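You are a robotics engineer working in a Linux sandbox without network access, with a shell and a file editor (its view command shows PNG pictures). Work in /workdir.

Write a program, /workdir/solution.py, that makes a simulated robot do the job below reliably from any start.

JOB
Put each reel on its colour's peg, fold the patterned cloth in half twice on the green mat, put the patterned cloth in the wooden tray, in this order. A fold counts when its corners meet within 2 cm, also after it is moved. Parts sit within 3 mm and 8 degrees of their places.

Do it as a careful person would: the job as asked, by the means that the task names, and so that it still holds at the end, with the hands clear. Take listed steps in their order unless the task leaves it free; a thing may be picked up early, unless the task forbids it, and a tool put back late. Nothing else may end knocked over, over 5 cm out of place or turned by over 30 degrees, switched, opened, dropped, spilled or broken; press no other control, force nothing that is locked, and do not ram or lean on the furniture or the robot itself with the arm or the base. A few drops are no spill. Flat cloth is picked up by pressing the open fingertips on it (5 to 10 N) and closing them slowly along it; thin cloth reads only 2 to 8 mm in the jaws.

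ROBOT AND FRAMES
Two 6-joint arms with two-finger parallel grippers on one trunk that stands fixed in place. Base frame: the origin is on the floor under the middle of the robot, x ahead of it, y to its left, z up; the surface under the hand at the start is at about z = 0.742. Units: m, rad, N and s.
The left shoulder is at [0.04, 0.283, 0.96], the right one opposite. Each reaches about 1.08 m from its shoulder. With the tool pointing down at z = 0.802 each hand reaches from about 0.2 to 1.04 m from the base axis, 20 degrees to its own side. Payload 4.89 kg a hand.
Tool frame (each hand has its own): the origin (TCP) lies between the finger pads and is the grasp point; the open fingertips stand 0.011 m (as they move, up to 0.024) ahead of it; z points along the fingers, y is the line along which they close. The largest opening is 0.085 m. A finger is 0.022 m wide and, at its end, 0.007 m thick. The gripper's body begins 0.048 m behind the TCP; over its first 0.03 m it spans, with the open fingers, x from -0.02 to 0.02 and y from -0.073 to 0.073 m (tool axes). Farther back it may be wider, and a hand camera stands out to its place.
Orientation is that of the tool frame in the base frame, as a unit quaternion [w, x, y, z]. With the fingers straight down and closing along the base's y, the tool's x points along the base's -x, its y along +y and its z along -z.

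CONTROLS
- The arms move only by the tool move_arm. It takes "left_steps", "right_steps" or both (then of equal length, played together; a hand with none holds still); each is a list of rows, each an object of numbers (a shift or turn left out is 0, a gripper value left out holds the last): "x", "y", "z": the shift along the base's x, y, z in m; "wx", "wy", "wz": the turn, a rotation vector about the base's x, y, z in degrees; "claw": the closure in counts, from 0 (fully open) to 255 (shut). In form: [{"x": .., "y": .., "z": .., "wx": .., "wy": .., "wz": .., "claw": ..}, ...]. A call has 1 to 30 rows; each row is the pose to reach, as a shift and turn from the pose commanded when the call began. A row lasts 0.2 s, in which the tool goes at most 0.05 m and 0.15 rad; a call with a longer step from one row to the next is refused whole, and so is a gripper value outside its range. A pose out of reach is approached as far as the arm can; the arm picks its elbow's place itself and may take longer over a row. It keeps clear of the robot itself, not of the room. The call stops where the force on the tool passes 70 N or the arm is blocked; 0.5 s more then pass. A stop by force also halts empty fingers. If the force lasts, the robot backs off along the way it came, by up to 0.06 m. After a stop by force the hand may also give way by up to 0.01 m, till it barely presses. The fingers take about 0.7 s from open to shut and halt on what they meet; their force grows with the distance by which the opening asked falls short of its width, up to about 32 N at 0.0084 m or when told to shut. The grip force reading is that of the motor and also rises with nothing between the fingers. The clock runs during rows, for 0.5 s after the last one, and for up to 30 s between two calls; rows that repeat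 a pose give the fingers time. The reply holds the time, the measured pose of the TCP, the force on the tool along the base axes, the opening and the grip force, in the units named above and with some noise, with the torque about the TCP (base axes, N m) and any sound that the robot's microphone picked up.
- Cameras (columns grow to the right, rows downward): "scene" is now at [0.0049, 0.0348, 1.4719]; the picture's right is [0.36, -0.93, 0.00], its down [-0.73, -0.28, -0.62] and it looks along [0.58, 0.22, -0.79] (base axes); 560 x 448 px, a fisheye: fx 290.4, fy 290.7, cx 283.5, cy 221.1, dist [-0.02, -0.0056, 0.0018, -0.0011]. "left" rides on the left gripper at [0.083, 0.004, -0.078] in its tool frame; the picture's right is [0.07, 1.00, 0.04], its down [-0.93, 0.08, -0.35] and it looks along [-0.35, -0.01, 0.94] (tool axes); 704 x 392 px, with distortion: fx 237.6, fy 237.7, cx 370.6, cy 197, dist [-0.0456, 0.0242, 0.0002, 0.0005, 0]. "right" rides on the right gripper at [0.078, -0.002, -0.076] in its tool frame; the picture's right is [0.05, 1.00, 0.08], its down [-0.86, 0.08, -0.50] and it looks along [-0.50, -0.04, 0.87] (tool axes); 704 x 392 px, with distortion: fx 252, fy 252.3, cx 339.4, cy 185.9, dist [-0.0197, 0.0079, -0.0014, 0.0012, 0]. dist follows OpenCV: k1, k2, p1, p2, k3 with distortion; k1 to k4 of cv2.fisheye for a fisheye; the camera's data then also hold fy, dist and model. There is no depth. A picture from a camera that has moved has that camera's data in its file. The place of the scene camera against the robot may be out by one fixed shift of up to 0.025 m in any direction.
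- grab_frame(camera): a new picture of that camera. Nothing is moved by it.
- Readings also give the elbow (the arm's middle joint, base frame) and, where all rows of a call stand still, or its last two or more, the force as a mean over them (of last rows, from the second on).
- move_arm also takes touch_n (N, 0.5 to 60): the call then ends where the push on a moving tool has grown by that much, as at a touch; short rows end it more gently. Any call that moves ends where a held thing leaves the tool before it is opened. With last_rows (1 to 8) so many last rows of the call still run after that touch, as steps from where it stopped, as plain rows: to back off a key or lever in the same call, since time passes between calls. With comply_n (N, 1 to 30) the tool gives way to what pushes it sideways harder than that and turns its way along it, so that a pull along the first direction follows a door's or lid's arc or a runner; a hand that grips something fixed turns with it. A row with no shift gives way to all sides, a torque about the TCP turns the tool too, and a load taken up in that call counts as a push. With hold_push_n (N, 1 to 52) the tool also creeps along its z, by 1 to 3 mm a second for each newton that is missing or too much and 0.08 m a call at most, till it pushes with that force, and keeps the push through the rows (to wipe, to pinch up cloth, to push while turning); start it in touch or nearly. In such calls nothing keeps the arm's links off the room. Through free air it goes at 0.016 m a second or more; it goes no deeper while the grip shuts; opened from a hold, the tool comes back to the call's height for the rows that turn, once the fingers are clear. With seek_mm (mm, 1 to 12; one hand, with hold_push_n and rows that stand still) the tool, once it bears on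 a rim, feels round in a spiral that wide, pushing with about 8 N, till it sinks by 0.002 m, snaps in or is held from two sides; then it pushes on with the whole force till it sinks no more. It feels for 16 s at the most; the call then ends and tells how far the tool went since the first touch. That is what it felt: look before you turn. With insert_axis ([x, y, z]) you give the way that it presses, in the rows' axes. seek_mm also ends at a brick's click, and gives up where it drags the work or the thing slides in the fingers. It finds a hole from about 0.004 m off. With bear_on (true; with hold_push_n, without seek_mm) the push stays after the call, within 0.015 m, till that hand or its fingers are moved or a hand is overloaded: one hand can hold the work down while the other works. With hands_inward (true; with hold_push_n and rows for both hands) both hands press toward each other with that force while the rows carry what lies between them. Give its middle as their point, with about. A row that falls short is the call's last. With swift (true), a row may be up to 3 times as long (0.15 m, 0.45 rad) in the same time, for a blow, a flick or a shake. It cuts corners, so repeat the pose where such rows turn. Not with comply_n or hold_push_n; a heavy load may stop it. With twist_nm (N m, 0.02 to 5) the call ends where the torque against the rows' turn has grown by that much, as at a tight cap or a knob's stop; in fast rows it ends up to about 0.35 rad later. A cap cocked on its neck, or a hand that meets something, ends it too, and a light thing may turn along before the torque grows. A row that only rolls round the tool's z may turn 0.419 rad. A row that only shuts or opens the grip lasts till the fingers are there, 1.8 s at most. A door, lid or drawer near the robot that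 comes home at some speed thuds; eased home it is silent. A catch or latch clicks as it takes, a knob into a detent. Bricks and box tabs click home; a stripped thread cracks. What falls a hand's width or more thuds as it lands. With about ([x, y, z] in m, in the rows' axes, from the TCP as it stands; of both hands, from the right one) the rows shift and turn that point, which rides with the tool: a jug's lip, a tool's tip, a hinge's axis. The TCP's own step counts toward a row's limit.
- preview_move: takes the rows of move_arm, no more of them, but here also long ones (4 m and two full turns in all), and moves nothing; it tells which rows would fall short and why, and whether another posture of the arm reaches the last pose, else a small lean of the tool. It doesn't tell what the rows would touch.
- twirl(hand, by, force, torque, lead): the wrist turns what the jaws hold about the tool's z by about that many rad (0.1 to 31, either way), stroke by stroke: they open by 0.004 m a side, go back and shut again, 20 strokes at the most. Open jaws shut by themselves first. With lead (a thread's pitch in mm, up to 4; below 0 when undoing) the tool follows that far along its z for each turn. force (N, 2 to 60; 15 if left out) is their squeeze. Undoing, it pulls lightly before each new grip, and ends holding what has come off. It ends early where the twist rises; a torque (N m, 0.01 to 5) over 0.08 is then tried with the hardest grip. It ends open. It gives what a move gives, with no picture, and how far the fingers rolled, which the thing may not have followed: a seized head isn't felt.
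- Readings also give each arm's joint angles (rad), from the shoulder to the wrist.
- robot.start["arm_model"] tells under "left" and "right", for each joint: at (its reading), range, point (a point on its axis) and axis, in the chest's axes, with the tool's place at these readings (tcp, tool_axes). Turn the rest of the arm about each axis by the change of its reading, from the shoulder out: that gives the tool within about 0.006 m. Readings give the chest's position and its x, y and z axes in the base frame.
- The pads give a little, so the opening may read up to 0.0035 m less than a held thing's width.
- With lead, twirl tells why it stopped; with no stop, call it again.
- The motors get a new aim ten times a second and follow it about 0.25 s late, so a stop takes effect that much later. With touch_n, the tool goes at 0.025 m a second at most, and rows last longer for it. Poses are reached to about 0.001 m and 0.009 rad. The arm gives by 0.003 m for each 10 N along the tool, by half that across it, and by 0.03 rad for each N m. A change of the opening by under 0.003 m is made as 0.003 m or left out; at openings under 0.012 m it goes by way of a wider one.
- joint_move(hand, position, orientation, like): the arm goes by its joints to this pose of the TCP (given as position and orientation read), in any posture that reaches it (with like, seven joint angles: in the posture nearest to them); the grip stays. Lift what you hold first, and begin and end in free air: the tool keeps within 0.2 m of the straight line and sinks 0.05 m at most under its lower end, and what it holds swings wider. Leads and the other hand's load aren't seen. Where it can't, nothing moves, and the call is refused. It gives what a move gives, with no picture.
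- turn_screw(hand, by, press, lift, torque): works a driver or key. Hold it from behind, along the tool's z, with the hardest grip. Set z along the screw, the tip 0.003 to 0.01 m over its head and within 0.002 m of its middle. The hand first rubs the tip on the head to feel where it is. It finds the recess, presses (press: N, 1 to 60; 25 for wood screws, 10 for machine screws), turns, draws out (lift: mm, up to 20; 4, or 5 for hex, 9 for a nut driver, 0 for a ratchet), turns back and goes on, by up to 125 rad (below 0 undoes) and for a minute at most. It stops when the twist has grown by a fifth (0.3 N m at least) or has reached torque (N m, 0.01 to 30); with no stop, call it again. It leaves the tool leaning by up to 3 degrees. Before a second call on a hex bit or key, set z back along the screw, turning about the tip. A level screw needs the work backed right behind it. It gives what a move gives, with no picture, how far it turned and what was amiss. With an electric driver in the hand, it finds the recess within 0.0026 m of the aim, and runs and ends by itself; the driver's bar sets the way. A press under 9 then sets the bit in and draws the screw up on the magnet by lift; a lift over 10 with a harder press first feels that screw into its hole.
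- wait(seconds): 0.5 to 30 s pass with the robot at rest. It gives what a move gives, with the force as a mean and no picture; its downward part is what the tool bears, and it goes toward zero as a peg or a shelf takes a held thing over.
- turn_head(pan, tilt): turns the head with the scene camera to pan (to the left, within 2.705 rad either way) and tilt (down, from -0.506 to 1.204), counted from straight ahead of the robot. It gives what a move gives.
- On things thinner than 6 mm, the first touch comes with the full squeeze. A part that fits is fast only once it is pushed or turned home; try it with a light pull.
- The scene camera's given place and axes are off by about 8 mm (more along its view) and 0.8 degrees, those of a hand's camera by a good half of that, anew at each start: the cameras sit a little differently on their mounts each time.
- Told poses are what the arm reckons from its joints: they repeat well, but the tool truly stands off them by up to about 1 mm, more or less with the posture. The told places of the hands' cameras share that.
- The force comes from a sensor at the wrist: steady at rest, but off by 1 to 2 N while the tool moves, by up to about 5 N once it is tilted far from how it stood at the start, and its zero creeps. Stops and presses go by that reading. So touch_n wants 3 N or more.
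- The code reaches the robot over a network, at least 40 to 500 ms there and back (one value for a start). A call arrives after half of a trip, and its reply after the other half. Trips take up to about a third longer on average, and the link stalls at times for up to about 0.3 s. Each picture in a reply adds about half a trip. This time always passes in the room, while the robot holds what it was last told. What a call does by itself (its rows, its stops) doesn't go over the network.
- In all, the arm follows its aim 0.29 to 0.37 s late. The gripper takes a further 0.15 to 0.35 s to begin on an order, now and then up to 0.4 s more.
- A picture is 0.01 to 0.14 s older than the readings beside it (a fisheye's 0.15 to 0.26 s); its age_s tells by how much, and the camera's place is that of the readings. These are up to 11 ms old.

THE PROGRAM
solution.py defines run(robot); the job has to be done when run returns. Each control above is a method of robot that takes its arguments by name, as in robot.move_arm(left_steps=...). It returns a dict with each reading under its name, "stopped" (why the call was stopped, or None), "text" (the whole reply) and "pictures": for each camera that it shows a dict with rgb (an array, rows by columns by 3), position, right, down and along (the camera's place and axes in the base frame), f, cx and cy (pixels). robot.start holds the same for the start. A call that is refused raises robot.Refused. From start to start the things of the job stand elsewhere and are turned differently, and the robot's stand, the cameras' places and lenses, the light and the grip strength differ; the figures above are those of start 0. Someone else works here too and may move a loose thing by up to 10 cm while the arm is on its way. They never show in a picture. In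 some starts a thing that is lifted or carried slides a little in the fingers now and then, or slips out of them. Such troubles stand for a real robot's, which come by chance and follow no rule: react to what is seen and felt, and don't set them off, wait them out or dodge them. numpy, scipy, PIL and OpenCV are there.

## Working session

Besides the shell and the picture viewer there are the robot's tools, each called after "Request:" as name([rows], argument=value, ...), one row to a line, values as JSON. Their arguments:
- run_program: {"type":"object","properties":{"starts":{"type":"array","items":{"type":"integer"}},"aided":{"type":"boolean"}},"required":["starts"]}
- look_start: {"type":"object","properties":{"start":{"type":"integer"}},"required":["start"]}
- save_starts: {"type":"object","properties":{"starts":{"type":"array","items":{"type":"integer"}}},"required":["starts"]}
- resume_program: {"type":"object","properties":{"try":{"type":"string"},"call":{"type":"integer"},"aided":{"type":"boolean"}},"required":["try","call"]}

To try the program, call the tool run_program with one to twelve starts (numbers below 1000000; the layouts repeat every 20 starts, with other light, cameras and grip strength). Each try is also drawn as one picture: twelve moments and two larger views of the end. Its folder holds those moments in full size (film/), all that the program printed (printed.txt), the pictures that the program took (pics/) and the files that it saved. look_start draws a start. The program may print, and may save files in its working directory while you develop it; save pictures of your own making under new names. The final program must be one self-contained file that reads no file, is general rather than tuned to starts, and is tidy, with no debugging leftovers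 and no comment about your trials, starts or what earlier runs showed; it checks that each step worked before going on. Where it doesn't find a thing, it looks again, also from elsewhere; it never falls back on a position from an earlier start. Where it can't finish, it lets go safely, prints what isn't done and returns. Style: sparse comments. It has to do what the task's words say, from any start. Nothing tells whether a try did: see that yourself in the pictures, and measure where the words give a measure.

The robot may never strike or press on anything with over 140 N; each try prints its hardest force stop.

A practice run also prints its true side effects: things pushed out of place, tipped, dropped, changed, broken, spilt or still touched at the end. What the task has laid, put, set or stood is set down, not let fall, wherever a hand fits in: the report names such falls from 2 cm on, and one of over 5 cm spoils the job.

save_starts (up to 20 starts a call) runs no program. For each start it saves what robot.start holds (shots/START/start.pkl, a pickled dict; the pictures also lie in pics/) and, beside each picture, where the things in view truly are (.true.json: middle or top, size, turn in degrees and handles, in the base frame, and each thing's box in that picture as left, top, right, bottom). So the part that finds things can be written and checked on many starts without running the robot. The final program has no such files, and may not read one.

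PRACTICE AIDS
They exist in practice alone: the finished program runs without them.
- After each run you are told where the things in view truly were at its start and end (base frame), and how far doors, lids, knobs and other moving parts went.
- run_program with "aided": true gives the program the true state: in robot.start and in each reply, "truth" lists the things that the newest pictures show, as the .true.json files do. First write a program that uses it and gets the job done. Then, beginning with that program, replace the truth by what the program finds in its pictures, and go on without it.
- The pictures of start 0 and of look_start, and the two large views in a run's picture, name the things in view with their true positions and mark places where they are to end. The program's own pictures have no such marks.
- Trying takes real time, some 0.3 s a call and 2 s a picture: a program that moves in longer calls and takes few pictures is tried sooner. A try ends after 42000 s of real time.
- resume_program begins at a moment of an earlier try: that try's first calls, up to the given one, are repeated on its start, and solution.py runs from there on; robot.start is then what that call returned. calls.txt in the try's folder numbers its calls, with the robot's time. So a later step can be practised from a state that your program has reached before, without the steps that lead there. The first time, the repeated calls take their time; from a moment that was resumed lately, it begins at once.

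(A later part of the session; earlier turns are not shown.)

```bash
cd /workdir; head -c 1500 runs/066_start2000/calls.txt; echo; wc runs/066_*/calls.txt; cat solution.py | sed -n 1,520p
```

```text
1 1.2 s wait
2 1.4 s grab_frame
3 3.1 s move_arm
4 4.3 s wait
5 4.4 s grab_frame
6 7.6 s move_arm
7 8.9 s wait
8 9.0 s grab_frame
9 12.3 s move_arm
10 13.4 s wait
11 13.6 s grab_frame
12 16.0 s move_arm
13 17.1 s wait
14 17.5 s grab_frame
15 20.3 s move_arm
16 21.5 s wait
17 21.6 s grab_frame
18 25.9 s move_arm
19 29.5 s move_arm
20 30.7 s wait
21 30.8 s grab_frame
22 34.0 s move_arm
23 35.2 s wait
24 35.3 s grab_frame
25 38.5 s move_arm
26 39.7 s wait
27 39.8 s grab_frame
28 42.3 s move_arm
29 43.4 s wait
30 43.6 s grab_frame
31 46.4 s move_arm
32 47.5 s wait
33 47.6 s grab_frame
34 52.0 s move_arm
35 53.8 s move_arm
36 54.9 s wait
37 55.0 s grab_frame
38 56.9 s move_arm
39 58.0 s wait
40 58.2 s grab_frame
41 60.9 s move_arm
42 62.0 s wait
43 62.2 s grab_frame
44 64.4 s move_arm
45 65.5 s wait
46 65.7 s grab_frame
47 69.5 s move_arm
48 70.9 s move_arm
49 72.0 s wait
50 72.2 s grab_frame
51 73.4 s move_arm
52 75.9 s move_arm
53 77.4 s move_arm
54 79.2 s move_arm
55 80.8 s move_arm
56 81.8 s move_arm
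57 83.4 s move_arm
58 85.2 s move_arm
59 86.3 s wait
60 86.5 s grab_frame
61 88.7 s move_arm
62 89.8 s wait
63 90.0 s grab_frame
64 93.8 s move_arm
65 95.0 s wait
66 95.1 s grab_frame
67 97.4 s move_arm
68 98.5 s wait
69 98.7 s grab_frame
70 102.4 s move_arm
71 103.6 s wait
72 103.7 s grab_frame
73 106.0 s move_arm
74 107.1 s wait
75 107.3 s grab_frame
76 111.4 s move_arm
77 112.5 s wait
78 112.6 s grab_frame
79 114.8 s move_arm
80 116.0 s wait
81 116.1 s grab_frame
82 119.7 s mov
  297  1188  5920 runs/066_start2000/calls.txt
  234   936  4627 runs/066_start2001/calls.txt
  298  1192  5940 runs/066_start2002/calls.txt
  222   888  4393 runs/066_start2003/calls.txt
  222   888  4380 runs/066_start2004/calls.txt
  234   936  4631 runs/066_start2005/calls.txt
  223   892  4406 runs/066_start2006/calls.txt
  234   936  4630 runs/066_start2007/calls.txt
  222   888  4385 runs/066_start2008/calls.txt
  257  1028  5108 runs/066_start2009/calls.txt
 2443  9772 48420 total
"""Puts the reels on their pegs, folds the cloth twice on the mat and lays it in the tray."""
from collections import namedtuple
from contextlib import suppress
from itertools import combinations, product

import cv2
import numpy as np
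from scipy import ndimage
from scipy.optimize import least_squares
from scipy.spatial.transform import Rotation as Rot

HANDS = ('left', 'right')
SIDE = {'left': 1, 'right': -1}
UP = np.array([0.0, 0.0, 1.0])
ROUGH_TABLE = 0.742
OPEN = 0.085
TIP = 0.0245
CLOSING = (0.076, 0.072, 0.068, 0.063, 0.057, 0.049, 0.038, 0.025, 0.012, 0, 0, 0, 0, 0)
CREASE_ALLOWANCE = 0.02
HUES = {'red': 357, 'yellow': 46, 'blue': 228}
REEL_HEIGHT, REEL_RADIUS, GRIP_DEPTH = 0.042, 0.015, 0.008
SEAT_HEIGHT, PEG_SPACING, RIM_HEIGHT = 0.012, 0.06, 0.031

Aim = namedtuple('Aim', 'pos rot opening', defaults=(None, None, None))
Box = namedtuple('Box', 'centre yaw size')


class Trouble(Exception):
    pass


class Retry(Trouble):
    """A trouble after which the step can be begun again."""


def at(xy, z):
    return np.array([xy[0], xy[1], z])


def heading(yaw):
    return np.array([np.cos(yaw), np.sin(yaw), 0.0])


def apart(a, b):
    return float(np.hypot(a[0] - b[0], a[1] - b[1]))


def half_turn(yaw):
    """The heading of the same line, within a quarter turn of straight ahead."""
    return (yaw + np.pi / 2) % np.pi - np.pi / 2


def down(yaw=0.0, lean=0.0, toward=0.0):
    """Fingers down and turned by yaw, their tips leaning by lean degrees toward a heading."""
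    tilt = Rot.from_rotvec(heading(toward - np.pi / 2) * np.radians(lean))
    return tilt * Rot.from_rotvec(UP * yaw) * Rot.from_quat([0, 1, 0, 0])


def tip_length(opening):
    return np.interp(opening, [0, 0.031, 0.045, 0.065, OPEN], [TIP, 0.0243, 0.0227, 0.0186, 0.011])


class Arms:
    """Straight moves of the two hands, and pictures from the cameras."""

    def __init__(self, robot):
        self.robot, self.reading = robot, robot.start
        self.aim = {hand: self.pose(hand) for hand in HANDS}
        self.mount = {hand: np.zeros(6) for hand in HANDS}
        self.white = {camera: white_of(picture) for camera, picture in robot.start['pictures'].items()}

    def pose(self, hand):
        return Aim(np.array(self.reading[hand + '_position']),
                   Rot.from_quat(np.roll(self.reading[hand + '_orientation'], -1)), self.reading[hand + '_opening'])

    @staticmethod
    def overreach(hand, aim):
        """The level shift by which an aim lies too far from the shoulder, or too near."""
        wrist = aim.pos - aim.rot.apply(UP * 0.242) - (0.06, 0.42 * SIDE[hand], 0.96)
        farthest = np.hypot(np.sqrt(0.80 ** 2 - wrist[2] ** 2) + 0.09, 0.127)
        radius = np.hypot(*wrist[:2])
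        return at(wrist, 0) * (1 - np.clip(radius, 0.28, farthest) / radius)

    def reachable(self, hand, aim):
        return aim._replace(pos=aim.pos - self.overreach(hand, aim))

    def move(self, *legs, **options):
        """Plays legs in one go; each is the hands' aims and the least number of rows to take."""
        paths = {hand: [self.aim[hand]] for hand in legs[0][0]}
        for aims, rows in legs:
            steps = {}
            for hand, aim in aims.items():
                last = paths[hand][-1]
                shift = np.zeros(3) if aim.pos is None else aim.pos - last.pos
                turn = np.zeros(3) if aim.rot is None else (aim.rot * last.rot.inv()).as_rotvec()
                rows = int(np.ceil(max(rows, np.linalg.norm(shift) / 0.048, np.linalg.norm(turn) / 0.14)))
                steps[hand] = last, shift, turn
            for hand, (last, shift, turn) in steps.items():
                paths[hand] += [Aim(last.pos + shift * k, Rot.from_rotvec(turn * k) * last.rot, aims[hand].opening)
                                for k in np.arange(1, rows + 1) / rows]
        for first in range(1, len(paths[hand]), 30):
            part = {hand: path[first:first + 30] for hand, path in paths.items()}
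            rows = {hand + '_steps': [self.row(hand, aim) for aim in path] for hand, path in part.items()}
            self.reading = self.robot.move_arm(**rows, **options)
            stop, short = self.reading['stopped'], 'out of reach' in self.reading['text']
            for hand, path in part.items():
                self.aim[hand] = self.pose(hand) if stop or short or 'hold_push_n' in options else path[-1]
            if stop and 'left the tool' in stop:
                raise Retry('something slipped out of the fingers')
            if short:
                raise Trouble('a pose is out of reach')
            if stop and not options:
                raise Trouble(stop)
            if stop:
                return True
        return False

    def row(self, hand, aim):
        base = self.aim[hand]
        change = [*(aim.pos - base.pos), *(aim.rot * base.rot.inv()).as_rotvec(degrees=True)]
        row = dict(zip(('x', 'y', 'z', 'wx', 'wy', 'wz'), map(float, change)))
        if aim.opening is not None:
            row['claw'] = float(np.clip(255 * (1 - aim.opening / OPEN), 0, 255))
        return row

    def go(self, hand, pos=None, rot=None, opening=None, rows=1, **options):
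        return self.move(({hand: Aim(pos, rot, opening)}, rows), **options)

    def travel(self, aims, clear):
        """Up to a clear height, across, and down to the aims."""
        def above(hand, aim):
            return self.reachable(hand, aim._replace(pos=at(aim.pos, max(aim.pos[2], clear))))
        self.move(({hand: above(hand, self.aim[hand]._replace(opening=None)) for hand in aims}, 1),
                  ({hand: above(hand, aim) for hand, aim in aims.items()}, 1), (aims, 1))

    def look(self, camera):
        self.reading = self.robot.wait(seconds=0.5)
        picture = self.robot.grab_frame(camera=camera)['pictures'][camera]
        tool = self.pose(camera) if camera in HANDS else None
        return View(picture, self.white[camera], tool, self.mount.get(camera))


class Grid:
    """A square of the table seen from above: columns run along x, rows along y."""

    def __init__(self, centre, half, cell):
        self.cell = cell
        self.origin = np.array(centre[:2]) - half
        steps = np.arange(int(2 * half / cell) + 1)
        self.xy = self.place(np.dstack(np.meshgrid(steps, steps)))

    def place(self, cells):
        return self.origin + np.asarray(cells, float) * self.cell

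    def points(self, z):
        return np.dstack([self.xy, np.full(self.xy.shape[:2], z)])

    def disc(self, diameter):
        n = int(diameter / self.cell) // 2 * 2 + 1
        return cv2.getStructuringElement(cv2.MORPH_ELLIPSE, (n, n))


def white_of(picture):
    pixels = np.float32(picture['rgb']).reshape(-1, 3)
    pixels = pixels[pixels.max(1) < 248]
    dimmest = pixels.min(1)
    return np.median(pixels[dimmest >= np.percentile(dimmest, 90)], axis=0)


class View:
    """A white-balanced picture and its camera; tool is the pose of the hand that carries it."""

    def __init__(self, picture, white, tool=None, mount=None):
        self.data, self.tool = picture, tool
        self.rgb = np.float32(picture['rgb']) / white
        self.remount(mount)

    def remount(self, mount):
        self.eye = np.array(self.data['position'], float)
        self.axes = np.array([self.data[k] for k in ('right', 'down', 'along')], float)
        if self.tool:
            turn = self.tool.rot
            self.eye += turn.apply(mount[:3])
            self.axes = Rot.from_rotvec(turn.apply(mount[3:])).apply(self.axes)

    def sample(self, points):
        """The colours at points in space, and which of them are in sight."""
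        d = self.data
        x, y, z = np.moveaxis((points - self.eye) @ self.axes.T, -1, 0)
        x, y = x / np.maximum(z, 1e-3), y / np.maximum(z, 1e-3)
        r2 = x * x + y * y + 1e-12
        if d['model'] == 'fisheye':
            angle = np.arctan(np.sqrt(r2))
            gain = angle * np.polyval([*d['dist'][::-1], 1], angle ** 2) / np.sqrt(r2)
            x, y = x * gain, y * gain
        else:
            k1, k2, p1, p2, k3 = d['dist']
            gain = np.polyval([k3, k2, k1, 1], r2) + 2 * (p1 * y + p2 * x)
            x, y = x * gain + p2 * r2, y * gain + p1 * r2
        col, row = np.float32(d['cx'] + d['f'] * x), np.float32(d['cy'] + d['fy'] * y)
        rows, cols = self.rgb.shape[:2]
        seen = (z > 0.01) & (r2 < 3.5) & (col > 1) & (col < cols - 2) & (row > 1) & (row < rows - 2)
        if self.tool:
            frame = self.tool.rot.as_matrix()
            eye, rays = (self.eye - self.tool.pos) @ frame, (points - self.eye) @ frame
            for face in (0.02, -0.02):
                hit = eye + rays * ((face - eye[0]) / np.minimum(rays[..., :1], -1e-6))
                between = (abs(hit[..., 1]) < self.tool.opening / 2 - 0.002) & (hit[..., 2] > -0.035)
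                seen &= between | (abs(hit[..., 1]) > 0.078) | (hit[..., 2] > tip_length(self.tool.opening))
        return cv2.remap(self.rgb, col, row, cv2.INTER_LINEAR) * seen[..., None], seen

    def shift(self, points, z):
        """Points moved along their lines of sight to the height z."""
        rays = points - self.eye
        return self.eye + rays * (z - self.eye[2]) / rays[..., 2:]


def excess(image, a, b):
    """By what share of the brightness the colour channel a exceeds b."""
    return (image[..., 'rgb'.index(a)] - image[..., 'rgb'.index(b)]) / (image.max(-1) + 0.05)


def opened(mask, kernel):
    return cv2.morphologyEx(np.uint8(mask), cv2.MORPH_OPEN, kernel) > 0


def closed(mask, kernel):
    return cv2.morphologyEx(np.uint8(mask), cv2.MORPH_CLOSE, kernel) > 0


def patches(mask, most=12):
    """The connected parts of a mask, largest first."""
    labels, _ = ndimage.label(mask)
    return [labels == k + 1 for k in np.argsort(-np.bincount(labels.ravel())[1:])[:most]]


def box_axes(yaw):
    return np.array([heading(yaw)[:2], heading(yaw + np.pi / 2)[:2]])


def box_round(points):
    angle = np.radians(cv2.minAreaRect(np.float32(points * 1000))[2])
    yaw = (angle + np.pi / 4) % (np.pi / 2) - np.pi / 4
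    local = points @ box_axes(yaw).T
    return Box((local.min(0) + local.max(0)) / 2 @ box_axes(yaw), yaw, np.ptp(local, axis=0))


def outside(box, points):
    """How far points lie outside a box; negative within it."""
    return (abs((points - box.centre) @ box_axes(box.yaw).T) - box.size / 2).max(-1)


def blurred(image, grid, sigma):
    return cv2.GaussianBlur(np.float32(image), (0, 0), sigma / grid.cell)


def find_cloth(image, grid):
    """The mask of the largest patch that is both warm in colour and patterned, or None."""
    warmth = blurred(excess(image, 'r', 'b'), grid, 0.0015)
    patterned = blurred(abs(warmth - blurred(warmth, grid, 0.008)), grid, 0.012) > 0.05
    warm = closed((excess(image, 'r', 'g') > 0.15) & (warmth > 0.2), grid.disc(0.035))
    for patch in patches(opened(warm & patterned, grid.disc(0.06)), 1):
        if patch.sum() * grid.cell ** 2 > 0.012:
            return patch
    return None


def find_mat(image, grid):
    cloth = find_cloth(image, grid)
    if cloth is None:
        return None
    green = (excess(image, 'g', 'r') > 0.15) & (excess(image, 'g', 'b') > 0)
    for patch in patches(closed(opened(green, grid.disc(0.008)) | cloth, grid.disc(0.04))):
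        box = box_round(grid.xy[patch])
        if (patch & cloth).any() and (patch & green).sum() > 0.15 * patch.sum() and np.ptp(box.size) < 0.12:
            return box
    return None


def find_tray(image, grid, mat):
    wood = (excess(image, 'r', 'b') > 0.22) & (excess(image, 'r', 'g') > 0.08) & (outside(mat, grid.xy) > -0.01)
    for patch in patches(opened(ndimage.binary_fill_holes(wood), grid.disc(0.05))):
        box = box_round(grid.xy[patch])
        filled = patch.sum() * grid.cell ** 2 / box.size.prod()
        if 0.19 < box.size.min() and box.size.max() < min(0.36, 1.15 * box.size.min()) and filled > 0.85:
            return box
    return None


def match_patches(first, second, both, half=20, search=22):
    """Pairs of cells that show the same spot in two top views."""
    span = half + search
    usable = cv2.erode(np.uint8(both), np.ones((2 * span + 1,) * 2), borderValue=0)
    pairs = []
    for row, col in np.argwhere(usable[::30, ::30]) * 30:
        patch = first[row - half:row + half + 1, col - half:col + half + 1]
        area = second[row - span:row + span + 1, col - span:col + span + 1]
        score = cv2.matchTemplate(area, patch, cv2.TM_CCOEFF_NORMED)
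        _, best, _, (x, y) = cv2.minMaxLoc(score)
        if best > 0.8 and 0 < x < 2 * search and 0 < y < 2 * search:
            fine = [(a - c) / (2 * (a - 2 * b + c)) for a, b, c in (score[y, x - 1:x + 2], score[y - 1:y + 2, x])]
            pairs.append([(col, row), (col + x + fine[0] - search, row + y + fine[1] - search)])
    return np.reshape(pairs, (-1, 2, 2))


def fit_mount(views, centre):
    """The camera's error on its mount and the height of the flat cloth that make all views agree."""
    grid = Grid(centre, 0.21, 0.001)
    state = np.append(np.zeros(6), ROUGH_TABLE)

    def misfit(trial, links):
        for view in views:
            view.remount(trial[:6])
        gaps = [np.subtract(*[view.shift(view.eye + rays @ view.axes, trial[6])[:, :2] for view, rays in link])
                for link in links]
        return np.append(np.concatenate(gaps), trial[:6] * 0.03)

    for _ in range(2):
        images, seen = zip(*[view.sample(grid.points(state[6])) for view in views])
        cloth = [closed(excess(image, 'r', 'g') > 0.15, grid.disc(0.03)) & sight for image, sight in zip(images, seen)]
        greys = [blurred(image[..., 1], grid, 0.001) for image in images]
        links = []
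        for i, j in combinations(range(len(views)), 2):
            spots = np.insert(grid.place(match_patches(greys[i], greys[j], cloth[i] & cloth[j])), 2, state[6], axis=2)
            links.append([(views[k], (spots[:, n] - views[k].eye) @ views[k].axes.T) for n, k in enumerate((i, j))])
        if sum(len(link[0][1]) > 2 for link in links) < 0.6 * len(links):
            return None
        fit = least_squares(misfit, state, args=(links,), loss='soft_l1', f_scale=0.0005, x_scale=0.01)
        state = fit.x
        error = np.percentile(abs(misfit(state, links)), 80)
    return state if error < 0.0015 else None


def colour_masks(image, vivid=0.45):
    hue, saturation, value = np.moveaxis(cv2.cvtColor(np.float32(image), cv2.COLOR_RGB2HSV), -1, 0)
    return {name: (abs((hue - centre + 180) % 360 - 180) < (35 if name == 'blue' else 22))
            & (saturation > (0.3 if name == 'blue' else vivid)) & (value > 0.04) for name, centre in HUES.items()}


def find_discs(view, colour, centre, z, half=0.2):
    """The middles of round patches like the coloured disc round a peg."""
    grid = Grid(centre, half, 0.0007)
    mask = colour_masks(blurred(view.sample(grid.points(z))[0], grid, 0.0007))[colour]
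    discs = []
    for patch in patches(opened(ndimage.binary_fill_holes(mask), grid.disc(0.033))):
        rim = grid.xy[patch & ~ndimage.binary_erosion(patch)]
        fit = least_squares(lambda c: np.linalg.norm(rim - c[:2], axis=1) - c[2], [*rim.mean(0), 0.02],
                            loss='cauchy', f_scale=0.0005)
        if 0.017 < fit.x[2] < 0.027 and np.percentile(abs(fit.fun), 75) < 0.001:
            discs.append(at(fit.x, z))
    return discs


def find_pegs(discs):
    """Of the discs seen in each colour, the three that stand evenly in a row."""
    def misfit(row):
        short, other, whole = sorted(apart(*pair) for pair in combinations(row, 2))
        return other - short + abs(whole - 2 * short) + max(abs(short - PEG_SPACING) - 0.01, 0)
    row = min(product(*discs.values()), key=misfit, default=None)
    return dict(zip(discs, row)) if row and misfit(row) < 0.02 else {}


def find_bores(view, centre, z, half=0.3):
    """The tops of upright reels: dark holes with wood all round."""
    grid = Grid(centre, half, 0.0007)
    image = blurred(view.sample(grid.points(z))[0], grid, 0.001)
    wood = (excess(image, 'r', 'b') > 0.1) & (excess(image, 'r', 'b') < 0.68) & (excess(image, 'r', 'g') < 0.42)
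    light = image[..., 0]
    ring = grid.disc(0.019)
    ring -= ndimage.binary_erosion(ring)
    around = cv2.erode(light * wood, ring, borderValue=0)
    depth = (around - light) / (around + 0.1)
    bores = []
    for patch in patches(depth > 0.3):
        row, col = np.round(ndimage.center_of_mass(patch)).astype(int)
        near = np.linalg.norm(grid.xy - grid.xy[row, col], axis=-1) < 0.008
        weights = np.clip(0.75 - light[near] / around[patch].max(), 0, 0.3)
        if weights.sum() * grid.cell ** 2 > 6e-6:
            bores.append(at(np.average(grid.xy[near], axis=0, weights=weights), z))
    return bores


def thread_votes(view, top):
    """How much of each colour shows on the side of a reel that faces the camera."""
    sight = view.eye - top
    facing = np.arctan2(sight[1], sight[0])
    points = np.array([[top + heading(facing + turn) * 0.012 - UP * drop for turn in np.linspace(-0.6, 0.6, 7)]
                       for drop in np.linspace(0.018, 0.03, 5)])
    masks = colour_masks(view.sample(points)[0])
    return np.array([mask.mean() for mask in masks.values()]) * (np.hypot(*sight[:2]) / sight[2]) ** 2


def on_own_disc(view, colour, seat):
    """Whether the disc's colour shows round the foot of a reel, on the side toward the camera."""
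    sight = view.eye - seat
    turns = np.arctan2(sight[1], sight[0]) + np.linspace(-1.4, 1.4, 15)
    arc = np.array([[seat + heading(turn) * 0.0175 for turn in turns]])
    return colour_masks(view.sample(arc)[0])[colour].mean() > 0.6


def meet(views, points):
    """Where the lines of sight through points cross, and by how much they miss."""
    def spots(z):
        return np.array([view.shift(point, z) for view, point in zip(views, points)])
    fit = least_squares(lambda z: np.subtract(*spots(z[0])) * 1000, [points[0][2]])
    return spots(fit.x[0]).mean(0), np.linalg.norm(fit.fun) / 1000


def find_reels(views, centre, table):
    """The tops of the reels that two views both show, by colour."""
    reels = {}
    for pair in product(*[find_bores(view, centre, table + REEL_HEIGHT) for view in views]):
        if apart(*pair) < 0.025:
            top, miss = meet(views, pair)
            votes = sum(thread_votes(view, top) for view in views)
            if miss < 0.003 and 0.03 < top[2] - table < 0.065 and votes.max() > 0.02:
                reels[list(HUES)[votes.argmax()]] = top
    return reels


def find_threads(view, colour, centre, z, half=0.3):
    """Patches of thread as large as the side of a reel, each as x, y and the heading of its axis."""
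    grid = Grid(centre, half, 0.001)
    image = blurred(view.sample(grid.points(z))[0], grid, 0.001)
    threads = []
    for vivid in (0.74, 0.64, 0.52):
        for patch in patches(opened(colour_masks(image, vivid)[colour], grid.disc(0.012)), 40):
            box = box_round(grid.xy[patch])
            width, length = sorted(box.size)
            solid = patch.sum() * grid.cell ** 2 > 0.75 * width * length
            new = all(apart(box.centre, thread) > 0.02 for thread in threads)
            if 0.02 < width < 0.042 and max(0.03, 1.12 * width) < length < 0.055 and solid and new:
                threads.append(np.append(box.centre, half_turn(box.yaw + np.pi / 2 * box.size.argmax())))
    return threads


def find_fallen(views, colour, centre, table):
    """The middles of the things that two views both show like a reel on its side."""
    z = table + REEL_RADIUS
    return [at(np.mean(pair, axis=0), z) for pair in product(*[find_threads(view, colour, centre, z) for view in views])
            if apart(*pair) < 0.015]


def mosaic(views, grid, z):
    """One top view from several, each spot taken from the nearest camera that sees it."""
    images, seen = zip(*[view.sample(grid.points(z)) for view in views])
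    cost = [np.linalg.norm(grid.xy - view.eye[:2], axis=-1) + 9 * ~sight for view, sight in zip(views, seen)]
    return np.choose(np.argmin(cost, axis=0)[..., None], images)


def find_outline(image, grid):
    """The cloth's four corners, from straight lines fitted to its sides."""
    cloth = find_cloth(image, grid)
    if cloth is None:
        return None
    vivid = (excess(image, 'r', 'g') > 0.15) & (excess(image, 'r', 'b') > 0.3)
    points = grid.xy[vivid & (cv2.dilate(np.uint8(cloth), grid.disc(0.016)) > 0)]
    box = box_round(points)
    lines = []
    for k in range(4):
        axes = box_axes(box.yaw + k * np.pi / 2)
        out, along = ((points - box.centre) @ axes.T).T
        ends = np.linspace(along.min() + 0.012, along.max() - 0.012, int(np.ptp(along) / 0.024) + 1)
        parts = [np.flatnonzero((along >= a) & (along < b)) for a, b in zip(ends, ends[1:])]
        edge = [part[out[part].argmax()] for part in parts if len(part)]
        slope, offset = least_squares(lambda c: np.polyval(c, along[edge]) - out[edge], [0, np.median(out[edge])],
                                      loss='cauchy', f_scale=0.002).x
        lines.append([*(axes[0] - slope * axes[1]), -offset])
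    crossings = np.cross(lines, np.roll(lines, -1, axis=0))
    return Outline(box.centre + crossings[:, :2] / crossings[:, 2:], cloth.sum() * grid.cell ** 2)


class Outline:
    """A four-sided cloth; its length runs away from the robot, its width across."""

    def __init__(self, corners, area):
        far_left, near_left, near_right, far_right = self.corners = corners
        self.centre = corners.mean(0)
        self.middle = {'left': (far_left + near_left) / 2, 'right': (far_right + near_right) / 2,
                       'near': (near_left + near_right) / 2, 'far': (far_left + far_right) / 2}
        self.length = apart(self.middle['far'], self.middle['near'])
        self.width = apart(self.middle['left'], self.middle['right'])
        self.taper = apart(far_right, near_right) - apart(far_left, near_left)
        x, y = self.middle['left'] - self.middle['right']
        self.yaw = np.arctan2(-x, y)
        self.filled = area / (self.length * self.width)

    def measures(self, length, width, slack):
        return max(abs(self.length - length), abs(self.width - width)) < slack and abs(self.filled - 1) < 0.14


class Job:
    def __init__(self, robot):
        self.robot = robot
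        self.arms = Arms(robot)
        self.table = self.mat_top = ROUGH_TABLE
        self.mat = self.tray = self.reel_area = self.cloth_size = self.cloth_views = None
        self.reels, self.pegs = {}, {}

    @property
    def high(self):
        return self.table + 0.3

    def park(self, hand):
        spot = at(self.mat.centre + (-0.1, 0.36 * SIDE[hand]), self.high + 0.03)
        self.arms.travel({hand: self.arms.reachable(hand, Aim(spot, down(), OPEN))}, self.high)

    def look_from(self, hand, spot, height, rot, clear=0.0):
        aim = self.arms.reachable(hand, Aim(at(spot, self.table + height), rot))
        self.arms.travel({hand: aim}, max(clear, aim.pos[2]))
        return self.arms.look(hand)

    def get_bearings(self):
        self.scan_table()
        heights = []
        for hand in HANDS:
            heights.append(self.calibrate(hand))
            self.park(hand)
        self.mat_top = np.mean(heights) - 0.001
        self.table = self.mat_top - 0.002
```

```bash
cd /workdir; cat solution.py | sed -n 520,980p
```

```text
        self.table = self.mat_top - 0.002

    def scan_table(self):
        """Rough places of the mat, the tray and the reels, from the head."""
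        grid = Grid((0.75, 0.0), 0.7, 0.004)
        for head in (None, (0.0, 0.9), (-0.5, 0.9), (0.5, 0.9), (0.0, 0.6)):
            if head:
                aside = {hand: Aim(at((0.5, 0.6 * side), self.high + 0.1), down()) for hand, side in SIDE.items()}
                self.arms.travel(aside, self.high + 0.1)
                self.robot.turn_head(pan=head[0], tilt=head[1])
            image = self.arms.look('scene').sample(grid.points(self.table + 0.01))[0]
            self.mat = find_mat(image, grid)
            self.tray = self.mat and find_tray(image, grid, self.mat)
            if not self.tray:
                continue
            free = (outside(self.mat, grid.xy) > 0.01) & (outside(self.tray, grid.xy) > 0.01)
            together = np.min([blurred(mask & free, grid, 0.06) for mask in colour_masks(image).values()], axis=0)
            if together.max() > 0.005:
                self.reel_area = grid.xy.reshape(-1, 2)[together.argmax()]
                return
        raise Trouble('the mat, the cloth, the tray or the reels are not in sight')

    def calibrate(self, hand):
        """Fits the hand's camera to views of the cloth's pattern and gives the cloth's height."""
        side = SIDE[hand]
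        poses = ((down(), 0.3), (down(1.3 * side), 0.17), (down(0, 25), 0.2),
                 (down(-0.6 * side, 20, -1.3 * side), 0.2), (down(-1.57 * side), 0.22))
        for nearer in (0.05, 0.0, 0.1):
            spot = self.mat.centre - (nearer, 0)
            views = [self.look_from(hand, spot, height, rot) for rot, height in poses]
            fit = fit_mount(views, self.mat.centre)
            if fit is not None:
                self.arms.mount[hand] = fit[:6]
                return fit[6]
        raise Trouble(f'the {hand} camera gives no steady view of the cloth')

    # Reels

    def place_reels(self):
        for _ in range(12):
            loose = self.survey_reels()
            if not loose:
                return
            fallen = [colour for colour in loose if self.reels[colour][2] < self.table + 2 * REEL_RADIUS]
            with suppress(Retry):
                if fallen:
                    self.right_reel(fallen[0])
                else:
                    self.place_reel(max(loose, key=lambda colour: self.roomiest(colour, self.reels[colour])))
            self.arms.go('right', at(self.arms.aim['right'].pos, self.table + 0.12))
            self.arms.go('right', rot=down(), opening=OPEN)
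        raise Trouble('a reel does not go on its peg')

    def survey_reels(self):
        """Finds all reels and pegs, and gives the colours of the reels that are not seated yet."""
        self.reels, discs, looks = {}, {colour: [] for colour in HUES}, []
        seat = self.table + SEAT_HEIGHT
        for offset in ((0.02, 0), (0.15, 0), (-0.06, 0), (0.28, 0), (0.04, -0.1), (0.07, 0.2)):
            spot = self.reel_area + offset
            views = [self.look_from('right', spot + (0, y), 0.24, down()) for y in (0.11, -0.11)]
            looks.append((views, spot))
            self.reels.update(find_reels(views, spot, self.table))
            for view, colour in product(views, HUES):
                discs[colour] += filter(self.off_cloth, find_discs(view, colour, spot, seat))
                top = self.reels.get(colour)
                if top is not None and top[2] > seat + 0.033 and on_own_disc(view, colour, at(top, seat)):
                    discs[colour].append(at(top, seat))
            self.pegs = find_pegs(discs)
            if self.pegs and len(self.reels) == len(HUES):
                break
        for colour, (views, spot) in product(self.pegs.keys() - self.reels.keys(), looks):
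            for middle in filter(self.off_cloth, find_fallen(views, colour, spot, self.table)):
                if apart(middle, self.pegs[colour]) > 0.015:
                    self.reels.setdefault(colour, middle)
        if not self.pegs or len(self.reels) < len(HUES):
            raise Trouble('a reel or its peg is not in sight')
        self.reel_area = np.mean(list(self.pegs.values()), axis=0)[:2]
        return [colour for colour in HUES if apart(self.reels[colour], self.pegs[colour]) > 0.008]

    def off_cloth(self, spot):
        return outside(self.mat, spot[:2]) > -0.04

    def room(self, colour, spot, yaw):
        """The room beside the open fingers at a reel's place."""
        others = [place[:2] for name, place in self.reels.items() if name != colour]
        others += [peg[:2] for peg in self.pegs.values() if apart(peg, spot) > 0.02]
        fingers = np.array(list(product((-0.011, 0, 0.011), (-0.04, -0.03, -0.022, 0.022, 0.03, 0.04))))
        points = spot[:2] + fingers @ box_axes(yaw)
        to_rim = abs(outside(self.tray, points) + 0.004).min() - 0.004
        return min(np.linalg.norm(points[:, None] - others, axis=-1).min() - REEL_RADIUS, to_rim, 0.02)

    def roomiest(self, colour, spot):
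        """The most room that any turn of the hand gives, and that turn."""
        return max((self.room(colour, spot, yaw) - 0.002 * abs(yaw), yaw) for yaw in np.radians(np.arange(-90, 91, 6)))

    def close_look(self, spot, yaw, find):
        """Hovers beside a spot until the thing found there is seen from nearly straight above."""
        for _ in range(3):
            view = self.look_from('right', spot + heading(yaw) * 0.045, 0.11, down(yaw))
            found = min(find(view), key=lambda point: apart(point, spot), default=None)
            if found is None or apart(found, spot) < 0.008:
                return found
            spot = found
        return None

    def lift_reel(self):
        """Shuts the jaws gently, then firmly, and lifts the reel between them."""
        arms = self.arms
        wide = arms.pose('right').opening
        arms.go('right', opening=wide - 0.013, rows=2)
        arms.go('right', opening=0.0, rows=3)
        if arms.pose('right').opening < 0.018:
            arms.go('right', opening=wide, rows=3)
            raise Retry('the fingers do not hold the reel')
        arms.go('right', at(arms.aim['right'].pos, self.table + 0.11), rows=4)

    def place_reel(self, colour):
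        arms, known = self.arms, self.reels[colour]
        yaw = self.roomiest(colour, known)[1]
        arms.travel({'right': Aim(at(known, self.table + 0.11), down(yaw), 0.046)}, self.table + 0.11)
        top = self.close_look(known, yaw, lambda view: find_bores(view, known, known[2], 0.025))
        if top is None:
            raise Retry('the reel has been moved')
        grasp = top - UP * GRIP_DEPTH
        arms.go('right', top + UP * 0.035)
        if arms.go('right', grasp, touch_n=5):
            raise Retry('the fingers do not get round the reel')
        self.lift_reel()
        seat = self.pegs[colour]
        peg = self.close_look(seat, self.roomiest(colour, seat)[1],
                              lambda view: find_discs(view, colour, seat, seat[2], 0.05))
        if peg is None or not self.thread_on(peg + UP * (REEL_HEIGHT - GRIP_DEPTH)):
            arms.travel({'right': Aim(grasp + UP * 0.02, down(yaw))}, self.table + 0.11)
            arms.go('right', grasp - UP * 0.003, touch_n=4)
        arms.go('right', opening=0.042, rows=3)

    def right_reel(self, colour):
        """Stands a fallen reel up in the empty tray; one that lies hemmed in is first laid there by its ends."""
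        arms, known = self.arms, self.reels[colour]
        thread = self.close_look(known, 0, lambda view: find_threads(view, colour, known, known[2], 0.06))
        if thread is None:
            raise Retry('the reel has been moved')
        axis, across = thread[2], half_turn(thread[2] + np.pi / 2)
        if self.room(colour, thread, axis) < min(0.003, self.room(colour, thread, across)):
            take, put, opening = down(across), down(-np.pi / 2), 0.06
        else:
            take, put, opening = down(axis, 20, axis), down(-1.48, -70, -1.48), 0.046
        arms.travel({'right': Aim(at(thread, self.table + 0.075), take, opening)}, self.table + 0.11)
        spot = thread[:2] - take.apply(UP * 0.027)[:2]
        arms.go('right', at(spot, self.table + 0.065))
        arms.go('right', at(spot, self.table + 0.015), touch_n=4)
        arms.go('right', arms.aim['right'].pos + UP * 0.004)
        self.lift_reel()
        spot = self.tray.centre + (-0.05, 0.04)
        arms.travel({'right': arms.reachable('right', Aim(at(spot, self.table + 0.06), put))}, self.table + 0.13)
        arms.go('right', at(arms.aim['right'].pos, self.table + 0.022), touch_n=4)
        arms.go('right', opening=arms.pose('right').opening + 0.005, rows=3)
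        arms.go('right', opening=0.065, rows=3)

    def thread_on(self, home):
        """Lowers the held reel over a peg and tells whether it went down."""
        arms = self.arms
        arms.go('right', at(home, arms.aim['right'].pos[2]), rows=3)
        arms.go('right', home + UP * 0.045, rows=2)
        below = home - UP * 0.007
        for push in (dict(pos=below, touch_n=4), dict(pos=below, touch_n=8), dict(rows=2, hold_push_n=8, seek_mm=6)):
            arms.go('right', **push)
            if arms.pose('right').pos[2] < home[2] + 0.016:
                return True
        return False

    def survey_tray(self):
        for _ in range(2):
            centre = self.tray.centre
            views = [self.look_from('right', centre + (x, 0), 0.3, down(0, lean))
                     for x, lean in ((-0.05, 0), (0.05, 15))]
            grid = Grid(centre, 0.35, 0.002)
            image = mosaic(views, grid, self.table + RIM_HEIGHT)
            tray = find_tray(image, grid, self.mat)
            if tray:
                self.tray = tray
                return image, grid
            self.scan_table()
        raise Trouble('the tray is not in sight')

    # Cloth

    def survey_cloth(self):
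        """The outline of the cloth on the mat, seen by both hands."""
        arms, centre = self.arms, self.mat.centre
        for spread in (0.13, 0.17, 0.1):
            aims = {hand: Aim(at(centre + (0, spread * side), self.high), down(-side * np.pi / 2), OPEN)
                    for hand, side in SIDE.items()}
            for hand, aim in aims.items():
                while arms.overreach(hand, aim)[0] > 0:
                    aim.pos[0] -= 0.01
            arms.travel(aims, self.high)
            grid = Grid(centre, 0.36, 0.0015)
            self.cloth_views = [arms.look(hand) for hand in HANDS]
            image = mosaic(self.cloth_views, grid, self.mat_top + 0.003)
            outline = find_outline(image, grid)
            if outline:
                self.mat = find_mat(image, grid) or self.mat
                return outline
        raise Trouble('the cloth is not in sight')

    def likeness(self, hand, spot):
        """How well the cloth under a hand agrees with the last survey."""
        grid, z = Grid(spot, 0.14, 0.002), self.mat_top + 0.003
        pair = [mosaic(views, grid, z) for views in ([self.arms.look(hand)], self.cloth_views)]
        both = ndimage.binary_erosion(pair[0].any(-1) & pair[1].any(-1), iterations=4)
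        return np.corrcoef([blurred(excess(image, 'r', 'g'), grid, 0.005)[both] for image in pair])[0, 1]

    def touch_down(self, grips, opening, check=True):
        """Sets the open fingertips on the grips' spots."""
        def above(hand, height):
            spot, rot, _ = grips[hand]
            return Aim(spot + UP * height - rot.apply(UP * tip_length(opening)), rot, opening)
        self.arms.move(*[({hand: above(hand, height) for hand in grips}, 2) for height in (0.08, 0.03)])
        hand = next(iter(grips))
        if check and self.likeness(hand, grips[hand].pos) < 0.6:
            raise Retry('the cloth has been moved')
        for hand in grips:
            if not self.arms.go(hand, above(hand, -0.015).pos, touch_n=3):
                raise Retry('the fingers do not meet the cloth')
        return {hand: above(hand, 0).pos for hand in grips}

    def draw_in(self, hands, narrow):
        """Closes the pressed fingertips along the cloth, going on if the call is cut short."""
        for _ in range(3):
            wide = max(self.arms.pose(hand).opening for hand in hands)
            openings = [None] * 4 + [opening for opening in CLOSING if narrow <= opening < max(wide - 0.003, 0.001)]
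            legs = [(dict.fromkeys(hands, Aim(opening=opening)), 1) for opening in openings]
            with suppress(Retry):
                self.arms.move(*legs, hold_push_n=6)
                return

    def gather(self, grips, strokes, check=True):
        """Presses the fingertips on the cloth and draws it into a ridge, in strokes from wide to narrow."""
        arms = self.arms
        places = self.touch_down(grips, strokes[0][0], check)
        for k, (wide, narrow) in enumerate(strokes):
            if k:
                arms.move(({hand: Aim(arms.aim[hand].pos - UP * 0.002, opening=wide) for hand in grips}, 1))
            self.draw_in(grips, narrow)
            if narrow:
                raised = {hand: Aim(at(places[hand], arms.pose(hand).pos[2] + 0.006), grip.rot)
                          for hand, grip in grips.items()}
                arms.move((raised, 2), (dict.fromkeys(grips, Aim(opening=0.04)), 1))

    def sweep(self, grips, yaw, *stations):
        """Leads the fingertips through stations: way ahead of the spots, height, lean, rows, opening."""
        self.arms.move(*[({hand: station(grips[hand], yaw, ahead, height, lean, *opening) for hand in grips}, rows)
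                         for ahead, height, lean, rows, *opening in stations])

    def check_hold(self, hands):
        if min(self.arms.pose(hand).opening for hand in hands) < 0.0007:
            raise Retry('the fingers do not hold the cloth')

    def slide(self, spot, yaw, *goals):
        """Presses the left hand on the cloth and slides it through goals: place, turn and rows."""
        arms = self.arms
        self.park('right')
        self.touch_down({'left': Aim(at(spot, self.mat_top), down(yaw - np.pi / 2))}, OPEN)
        z = arms.aim['left'].pos[2]
        legs = [({'left': arms.reachable('left', Aim(at(place, z), down(yaw - np.pi / 2 + turn)))}, rows)
                for place, turn, rows in goals]
        arms.move(({'left': Aim()}, 2), *legs, hold_push_n=4)
        arms.go('left', arms.aim['left'].pos + UP * 0.05, rows=2)

    def crease_grips(self, cloth, insets, ahead=(0.0, 0.0), tilt=0.0):
        """Left and right grips on the cloth's middle line, with the cameras outward."""
        grips = {}
        for (hand, side), inset, forward in zip(SIDE.items(), insets, ahead):
            spot = cloth.middle[hand] + np.array([forward, -side * inset]) @ box_axes(cloth.yaw)
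            rot = down(cloth.yaw - side * np.pi / 2, tilt, cloth.yaw - side * np.pi / 2)
            grips[hand] = Aim(at(spot, self.mat_top), rot)
        return grips

    def hang_and_lay(self, grips, yaw, hang, centre, height):
        """Lifts the cloth by its middle line so that the halves hang together, and trails it down."""
        self.check_hold(grips)
        self.sweep(grips, yaw, (0, 0.025, 0, 3))
        self.check_hold(grips)
        self.sweep(grips, yaw, (0, hang + 0.05, 15, 6))
        shift = at(centre, self.mat_top) - heading(yaw) * 0.08 - np.mean([grip.pos for grip in grips.values()], axis=0)
        for (hand, grip), extreme in product(grips.items(), ((0.29, hang + 0.05, 35), (-0.05, 0.07, 45))):
            shift -= self.arms.overreach(hand, station(Aim(grip.pos + shift, grip.rot), yaw, *extreme))
        ends = {hand: Aim(grip.pos + shift, grip.rot) for hand, grip in grips.items()}
        self.sweep(ends, yaw, (0.29, hang + 0.05, 35, 8))
        self.sweep(ends, yaw, (0.27, hang + 0.035, 35, 1), (0.15, hang - 0.015, 30, 5),
                   (0.09, hang - 0.06, 35, 3), (0, height, 45, 6))
        self.sweep(ends, yaw, (0, height + 0.005, 45, 3, 0.02), (-0.05, height + 0.055, 45, 4), (-0.02, 0.12, 20, 4))

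    def fold_first(self):
        for _ in range(3):
            cloth = self.survey_cloth()
            self.cloth_size = self.cloth_size or max(cloth.length, cloth.width)
            grips = self.crease_grips(cloth, (0.032, 0.032), (0.0007, 0.0017))
            beyond = sum(self.arms.overreach(hand, station(grips[hand], cloth.yaw, 0, 0, 0))[:2] for hand in grips)
            if np.linalg.norm(beyond) < 0.003:
                break
            way = -beyond / np.linalg.norm(beyond)
            self.slide(cloth.centre + way * 0.1, cloth.yaw, (cloth.centre + way * 0.105 - beyond, 0, 8))
        if not cloth.measures(self.cloth_size, self.cloth_size, 0.13):
            raise Trouble('the cloth does not lie open')
        self.gather(grips, [(0.036, 0.012), (0.04, 0)])
        self.hang_and_lay(grips, cloth.yaw, cloth.length / 2 - 0.032, self.mat.centre, 0.012)

    def nearer(self, spot, margin):
        """A place by a spot on the mat where the right hand reaches a margin farther left."""
        for step in range(11):
            place = spot - np.multiply((0.003, 0.01), step)
            if not self.arms.overreach('right', Aim(at(place + (0, margin), self.table), down())).any():
                break
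        return place

    def turn_half(self):
        """Turns the halved cloth lengthwise, with its open side on the left."""
        cloth = self.survey_cloth()
        if not cloth.measures(self.cloth_size / 2, self.cloth_size, 0.02):
            raise Trouble('the first fold is not even')
        middle, turn = self.mat.centre, np.pi / 2 + self.mat.yaw - cloth.yaw
        self.slide(cloth.centre, cloth.yaw, (middle, turn, 17), (self.nearer(middle, 0), turn, 8))

    def raise_ridge(self, cloth):
        """Both layers rise together only at the first crease, so a tent lifted there leads the ridge across."""
        self.gather({'right': self.crease_grips(cloth, (0, 0.012))['right']}, [(0.036, 0.012)])
        grips = self.crease_grips(cloth, (0.035, 0.04), (-0.002, 0.002), 8)
        left, right = ({hand: grips[hand]} for hand in HANDS)
        self.gather(right, [(0.04, 0)], check=False)
        self.sweep(right, cloth.yaw, (0, 0.036, 0, 4))
        self.gather(left, [(0.076, 0.038)], check=False)
        self.sweep(right, cloth.yaw, (0, 0.012, 0, 4), (0, 0.012, 0, 3, 0.04))

    def fold_second(self):
        cloth = self.survey_cloth()
        if not cloth.measures(self.cloth_size, self.cloth_size / 2, 0.13):
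            raise Trouble('the halved cloth does not lie lengthwise')
        if cloth.length > self.cloth_size - 0.035:
            self.raise_ridge(cloth)
            cloth = self.survey_cloth()
        notch = 0.15 * cloth.taper
        grips = self.crease_grips(cloth, (0.025 + notch, 0.028 - notch), (0.0007, 0.003), 4)
        self.gather(grips, [(0.063, 0)])
        self.hang_and_lay(grips, cloth.yaw, cloth.length / 2 - 0.03, cloth.centre, 0.014)

    def turn_quarter(self):
        """Turns the folded cloth so that its last crease faces the tray."""
        cloth = self.survey_cloth()
        if not cloth.measures(self.cloth_size / 2 - CREASE_ALLOWANCE, self.cloth_size / 2, 0.035):
            raise Trouble('the second fold is not even')
        sideways = heading(self.tray.yaw)[:2]
        goal = self.mat.centre + sideways * np.clip((self.tray.centre - self.mat.centre) @ sideways, -0.08, 0.08)
        self.slide(cloth.centre, cloth.yaw, (self.nearer(goal, 0.03), self.tray.yaw + np.pi / 2 - cloth.yaw, 20))

    def scoop(self, edge, yaw):
        """Slides the rear finger along the mat under a bulging crease while the jaws shut."""
        grips = {'right': Aim(at(edge, self.mat_top + 0.0015), down(yaw - np.pi / 2, 12, yaw - np.pi / 2))}
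        self.sweep(grips, yaw, (-0.02, 0.2, 50, 1, 0.05), rear_tip(-0.02, 0.04, 50, 3, 0.05))
        way = ((-0.02, 4, 0.05), (0.021, 4, 0.05), (0.029, 3, 0.03), (0.037, 3, 0.015), (0.045, 5, 0))
        self.sweep(grips, yaw, *[rear_tip(ahead, 0, 50, rows, opening) for ahead, rows, opening in way])
        self.sweep(grips, yaw, (0.03, 0.03, 50, 3), (-0.02, 0.055, 50, 4))

    def turn_up(self, edge, yaw):
        """Pushes a flat crease up like a hem with the rear finger's pad while the jaws shut."""
        arms = self.arms
        grips = {'right': Aim(at(edge, self.mat_top), down(yaw - np.pi / 2))}
        self.sweep(grips, yaw, rear_tip(-0.015, 0.1, 12, 1, 0.065), rear_tip(-0.015, 0.008, 12, 3, 0.065))
        hover = arms.aim['right'].pos
        arms.go('right', hover - UP * 0.02, rows=8, touch_n=3)
        level = arms.pose('right').pos[2] - hover[2] + 0.008
        way = ((0.012, 0, 5, 0.065), (0.027, 0.01, 4, 0.05), (0.035, 0.01, 3, 0.03), (0.04, 0.01, 3, 0.013),
               (0.042, 0.01, 5, 0))
        self.sweep(grips, yaw, *[rear_tip(ahead, level + rise, 12, *rest) for ahead, rise, *rest in way])
        self.sweep(grips, yaw, (0.03, 0.03, 25, 3), (-0.02, 0.055, 50, 4))

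    def take_crease(self):
        """Takes the folded cloth by its last crease and gives its outline."""
        for take in (self.turn_up, self.scoop, self.turn_up, self.scoop):
            cloth = self.survey_cloth()
            self.park('left')
            self.survey_tray()
            with suppress(Retry):
                take(cloth.middle['right'], cloth.yaw + np.pi / 2)
                self.check_hold(['right'])
                return cloth
            self.let_go()
        raise Trouble('the fingers do not get hold of the folded cloth')

    def trail_into_tray(self):
        """Draws the cloth by its crease over the rim, so that its corners stay together."""
        last = 0.025 - self.take_crease().width / 2
        tray = self.tray
        yaw = tray.yaw + np.pi / 2
        end = {'right': Aim(at(tray.centre, self.table + 0.005), down(tray.yaw, 12, tray.yaw))}
        self.sweep(end, yaw, (tray.size[1] / 2 + 0.02, 0.055, 50, 8))
        self.sweep(end, yaw, (0, 0.05, 50, 10), (last, 0.045, 40, 8), (last, 0.016, 35, 5))
        self.sweep(end, yaw, (last, 0.022, 35, 3, 0.025), (last - 0.018, 0.04, 35, 3), (last - 0.045, 0.1, 35, 3))

    def check_tray(self):
        image, grid = self.survey_tray()
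        cloth = find_cloth(image, grid)
        if cloth is None or np.mean(outside(self.tray, grid.xy[cloth]) > 0) > 0.05:
            raise Trouble('the cloth does not lie within the tray')

    # Order of work

    def let_go(self):
        """Sets down whatever the hands hold and lifts them clear."""
        arms = self.arms
        for hand in HANDS:
            pose = arms.pose(hand)
            if pose.opening < 0.035:
                if pose.opening > 0.0007 and pose.pos[2] > self.table + 0.04:
                    arms.go(hand, at(pose.pos, self.table + 0.035), touch_n=4)
                arms.go(hand, opening=pose.opening + 0.014, rows=3)
        arms.move(({hand: arms.reachable(hand, Aim(at(aim.pos, max(aim.pos[2], self.table + 0.12)), aim.rot))
                    for hand, aim in arms.aim.items()}, 3))

    def attempt(self, step, tries=3):
        for remaining in reversed(range(tries)):
            try:
                return step()
            except Retry:
                if not remaining:
                    raise
                self.let_go()

    def work(self):
        stages = {'reels on their pegs': (self.get_bearings, self.survey_tray, self.place_reels),
                  'first fold': (self.fold_first, self.turn_half),
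                  'second fold': (self.fold_second, self.turn_quarter),
                  'cloth in the tray': (self.trail_into_tray, self.check_tray)}
        undone = list(stages)
        try:
            for name, steps in stages.items():
                for step in steps:
                    self.attempt(step)
                undone.remove(name)
        except (Trouble, self.robot.Refused) as trouble:
            print(f'Not done: {", ".join(undone)} ({trouble}).')
            with suppress(Trouble, self.robot.Refused):
                self.let_go()


def station(grip, yaw, ahead, height, lean, opening=None):
    """The aim that puts the shut fingertips ahead of and above a grip's spot, leaning along yaw."""
    rot = Rot.from_rotvec(heading(yaw - np.pi / 2) * np.radians(lean)) * grip.rot
    return Aim(grip.pos + heading(yaw) * ahead + UP * height - rot.apply(UP * TIP), rot, opening)


def rear_tip(ahead, height, lean, rows, opening):
    """The station that puts the tip of the rear finger there while the jaws stand open."""
    sin, cos, short = np.sin(np.radians(lean)), np.cos(np.radians(lean)), TIP - tip_length(opening)
    return (ahead + opening / 2 * cos + short * sin, height + (opening / 2 + 0.007) * sin - short * cos,
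            lean, rows, opening)


def run(robot):
    Job(robot).work()
```

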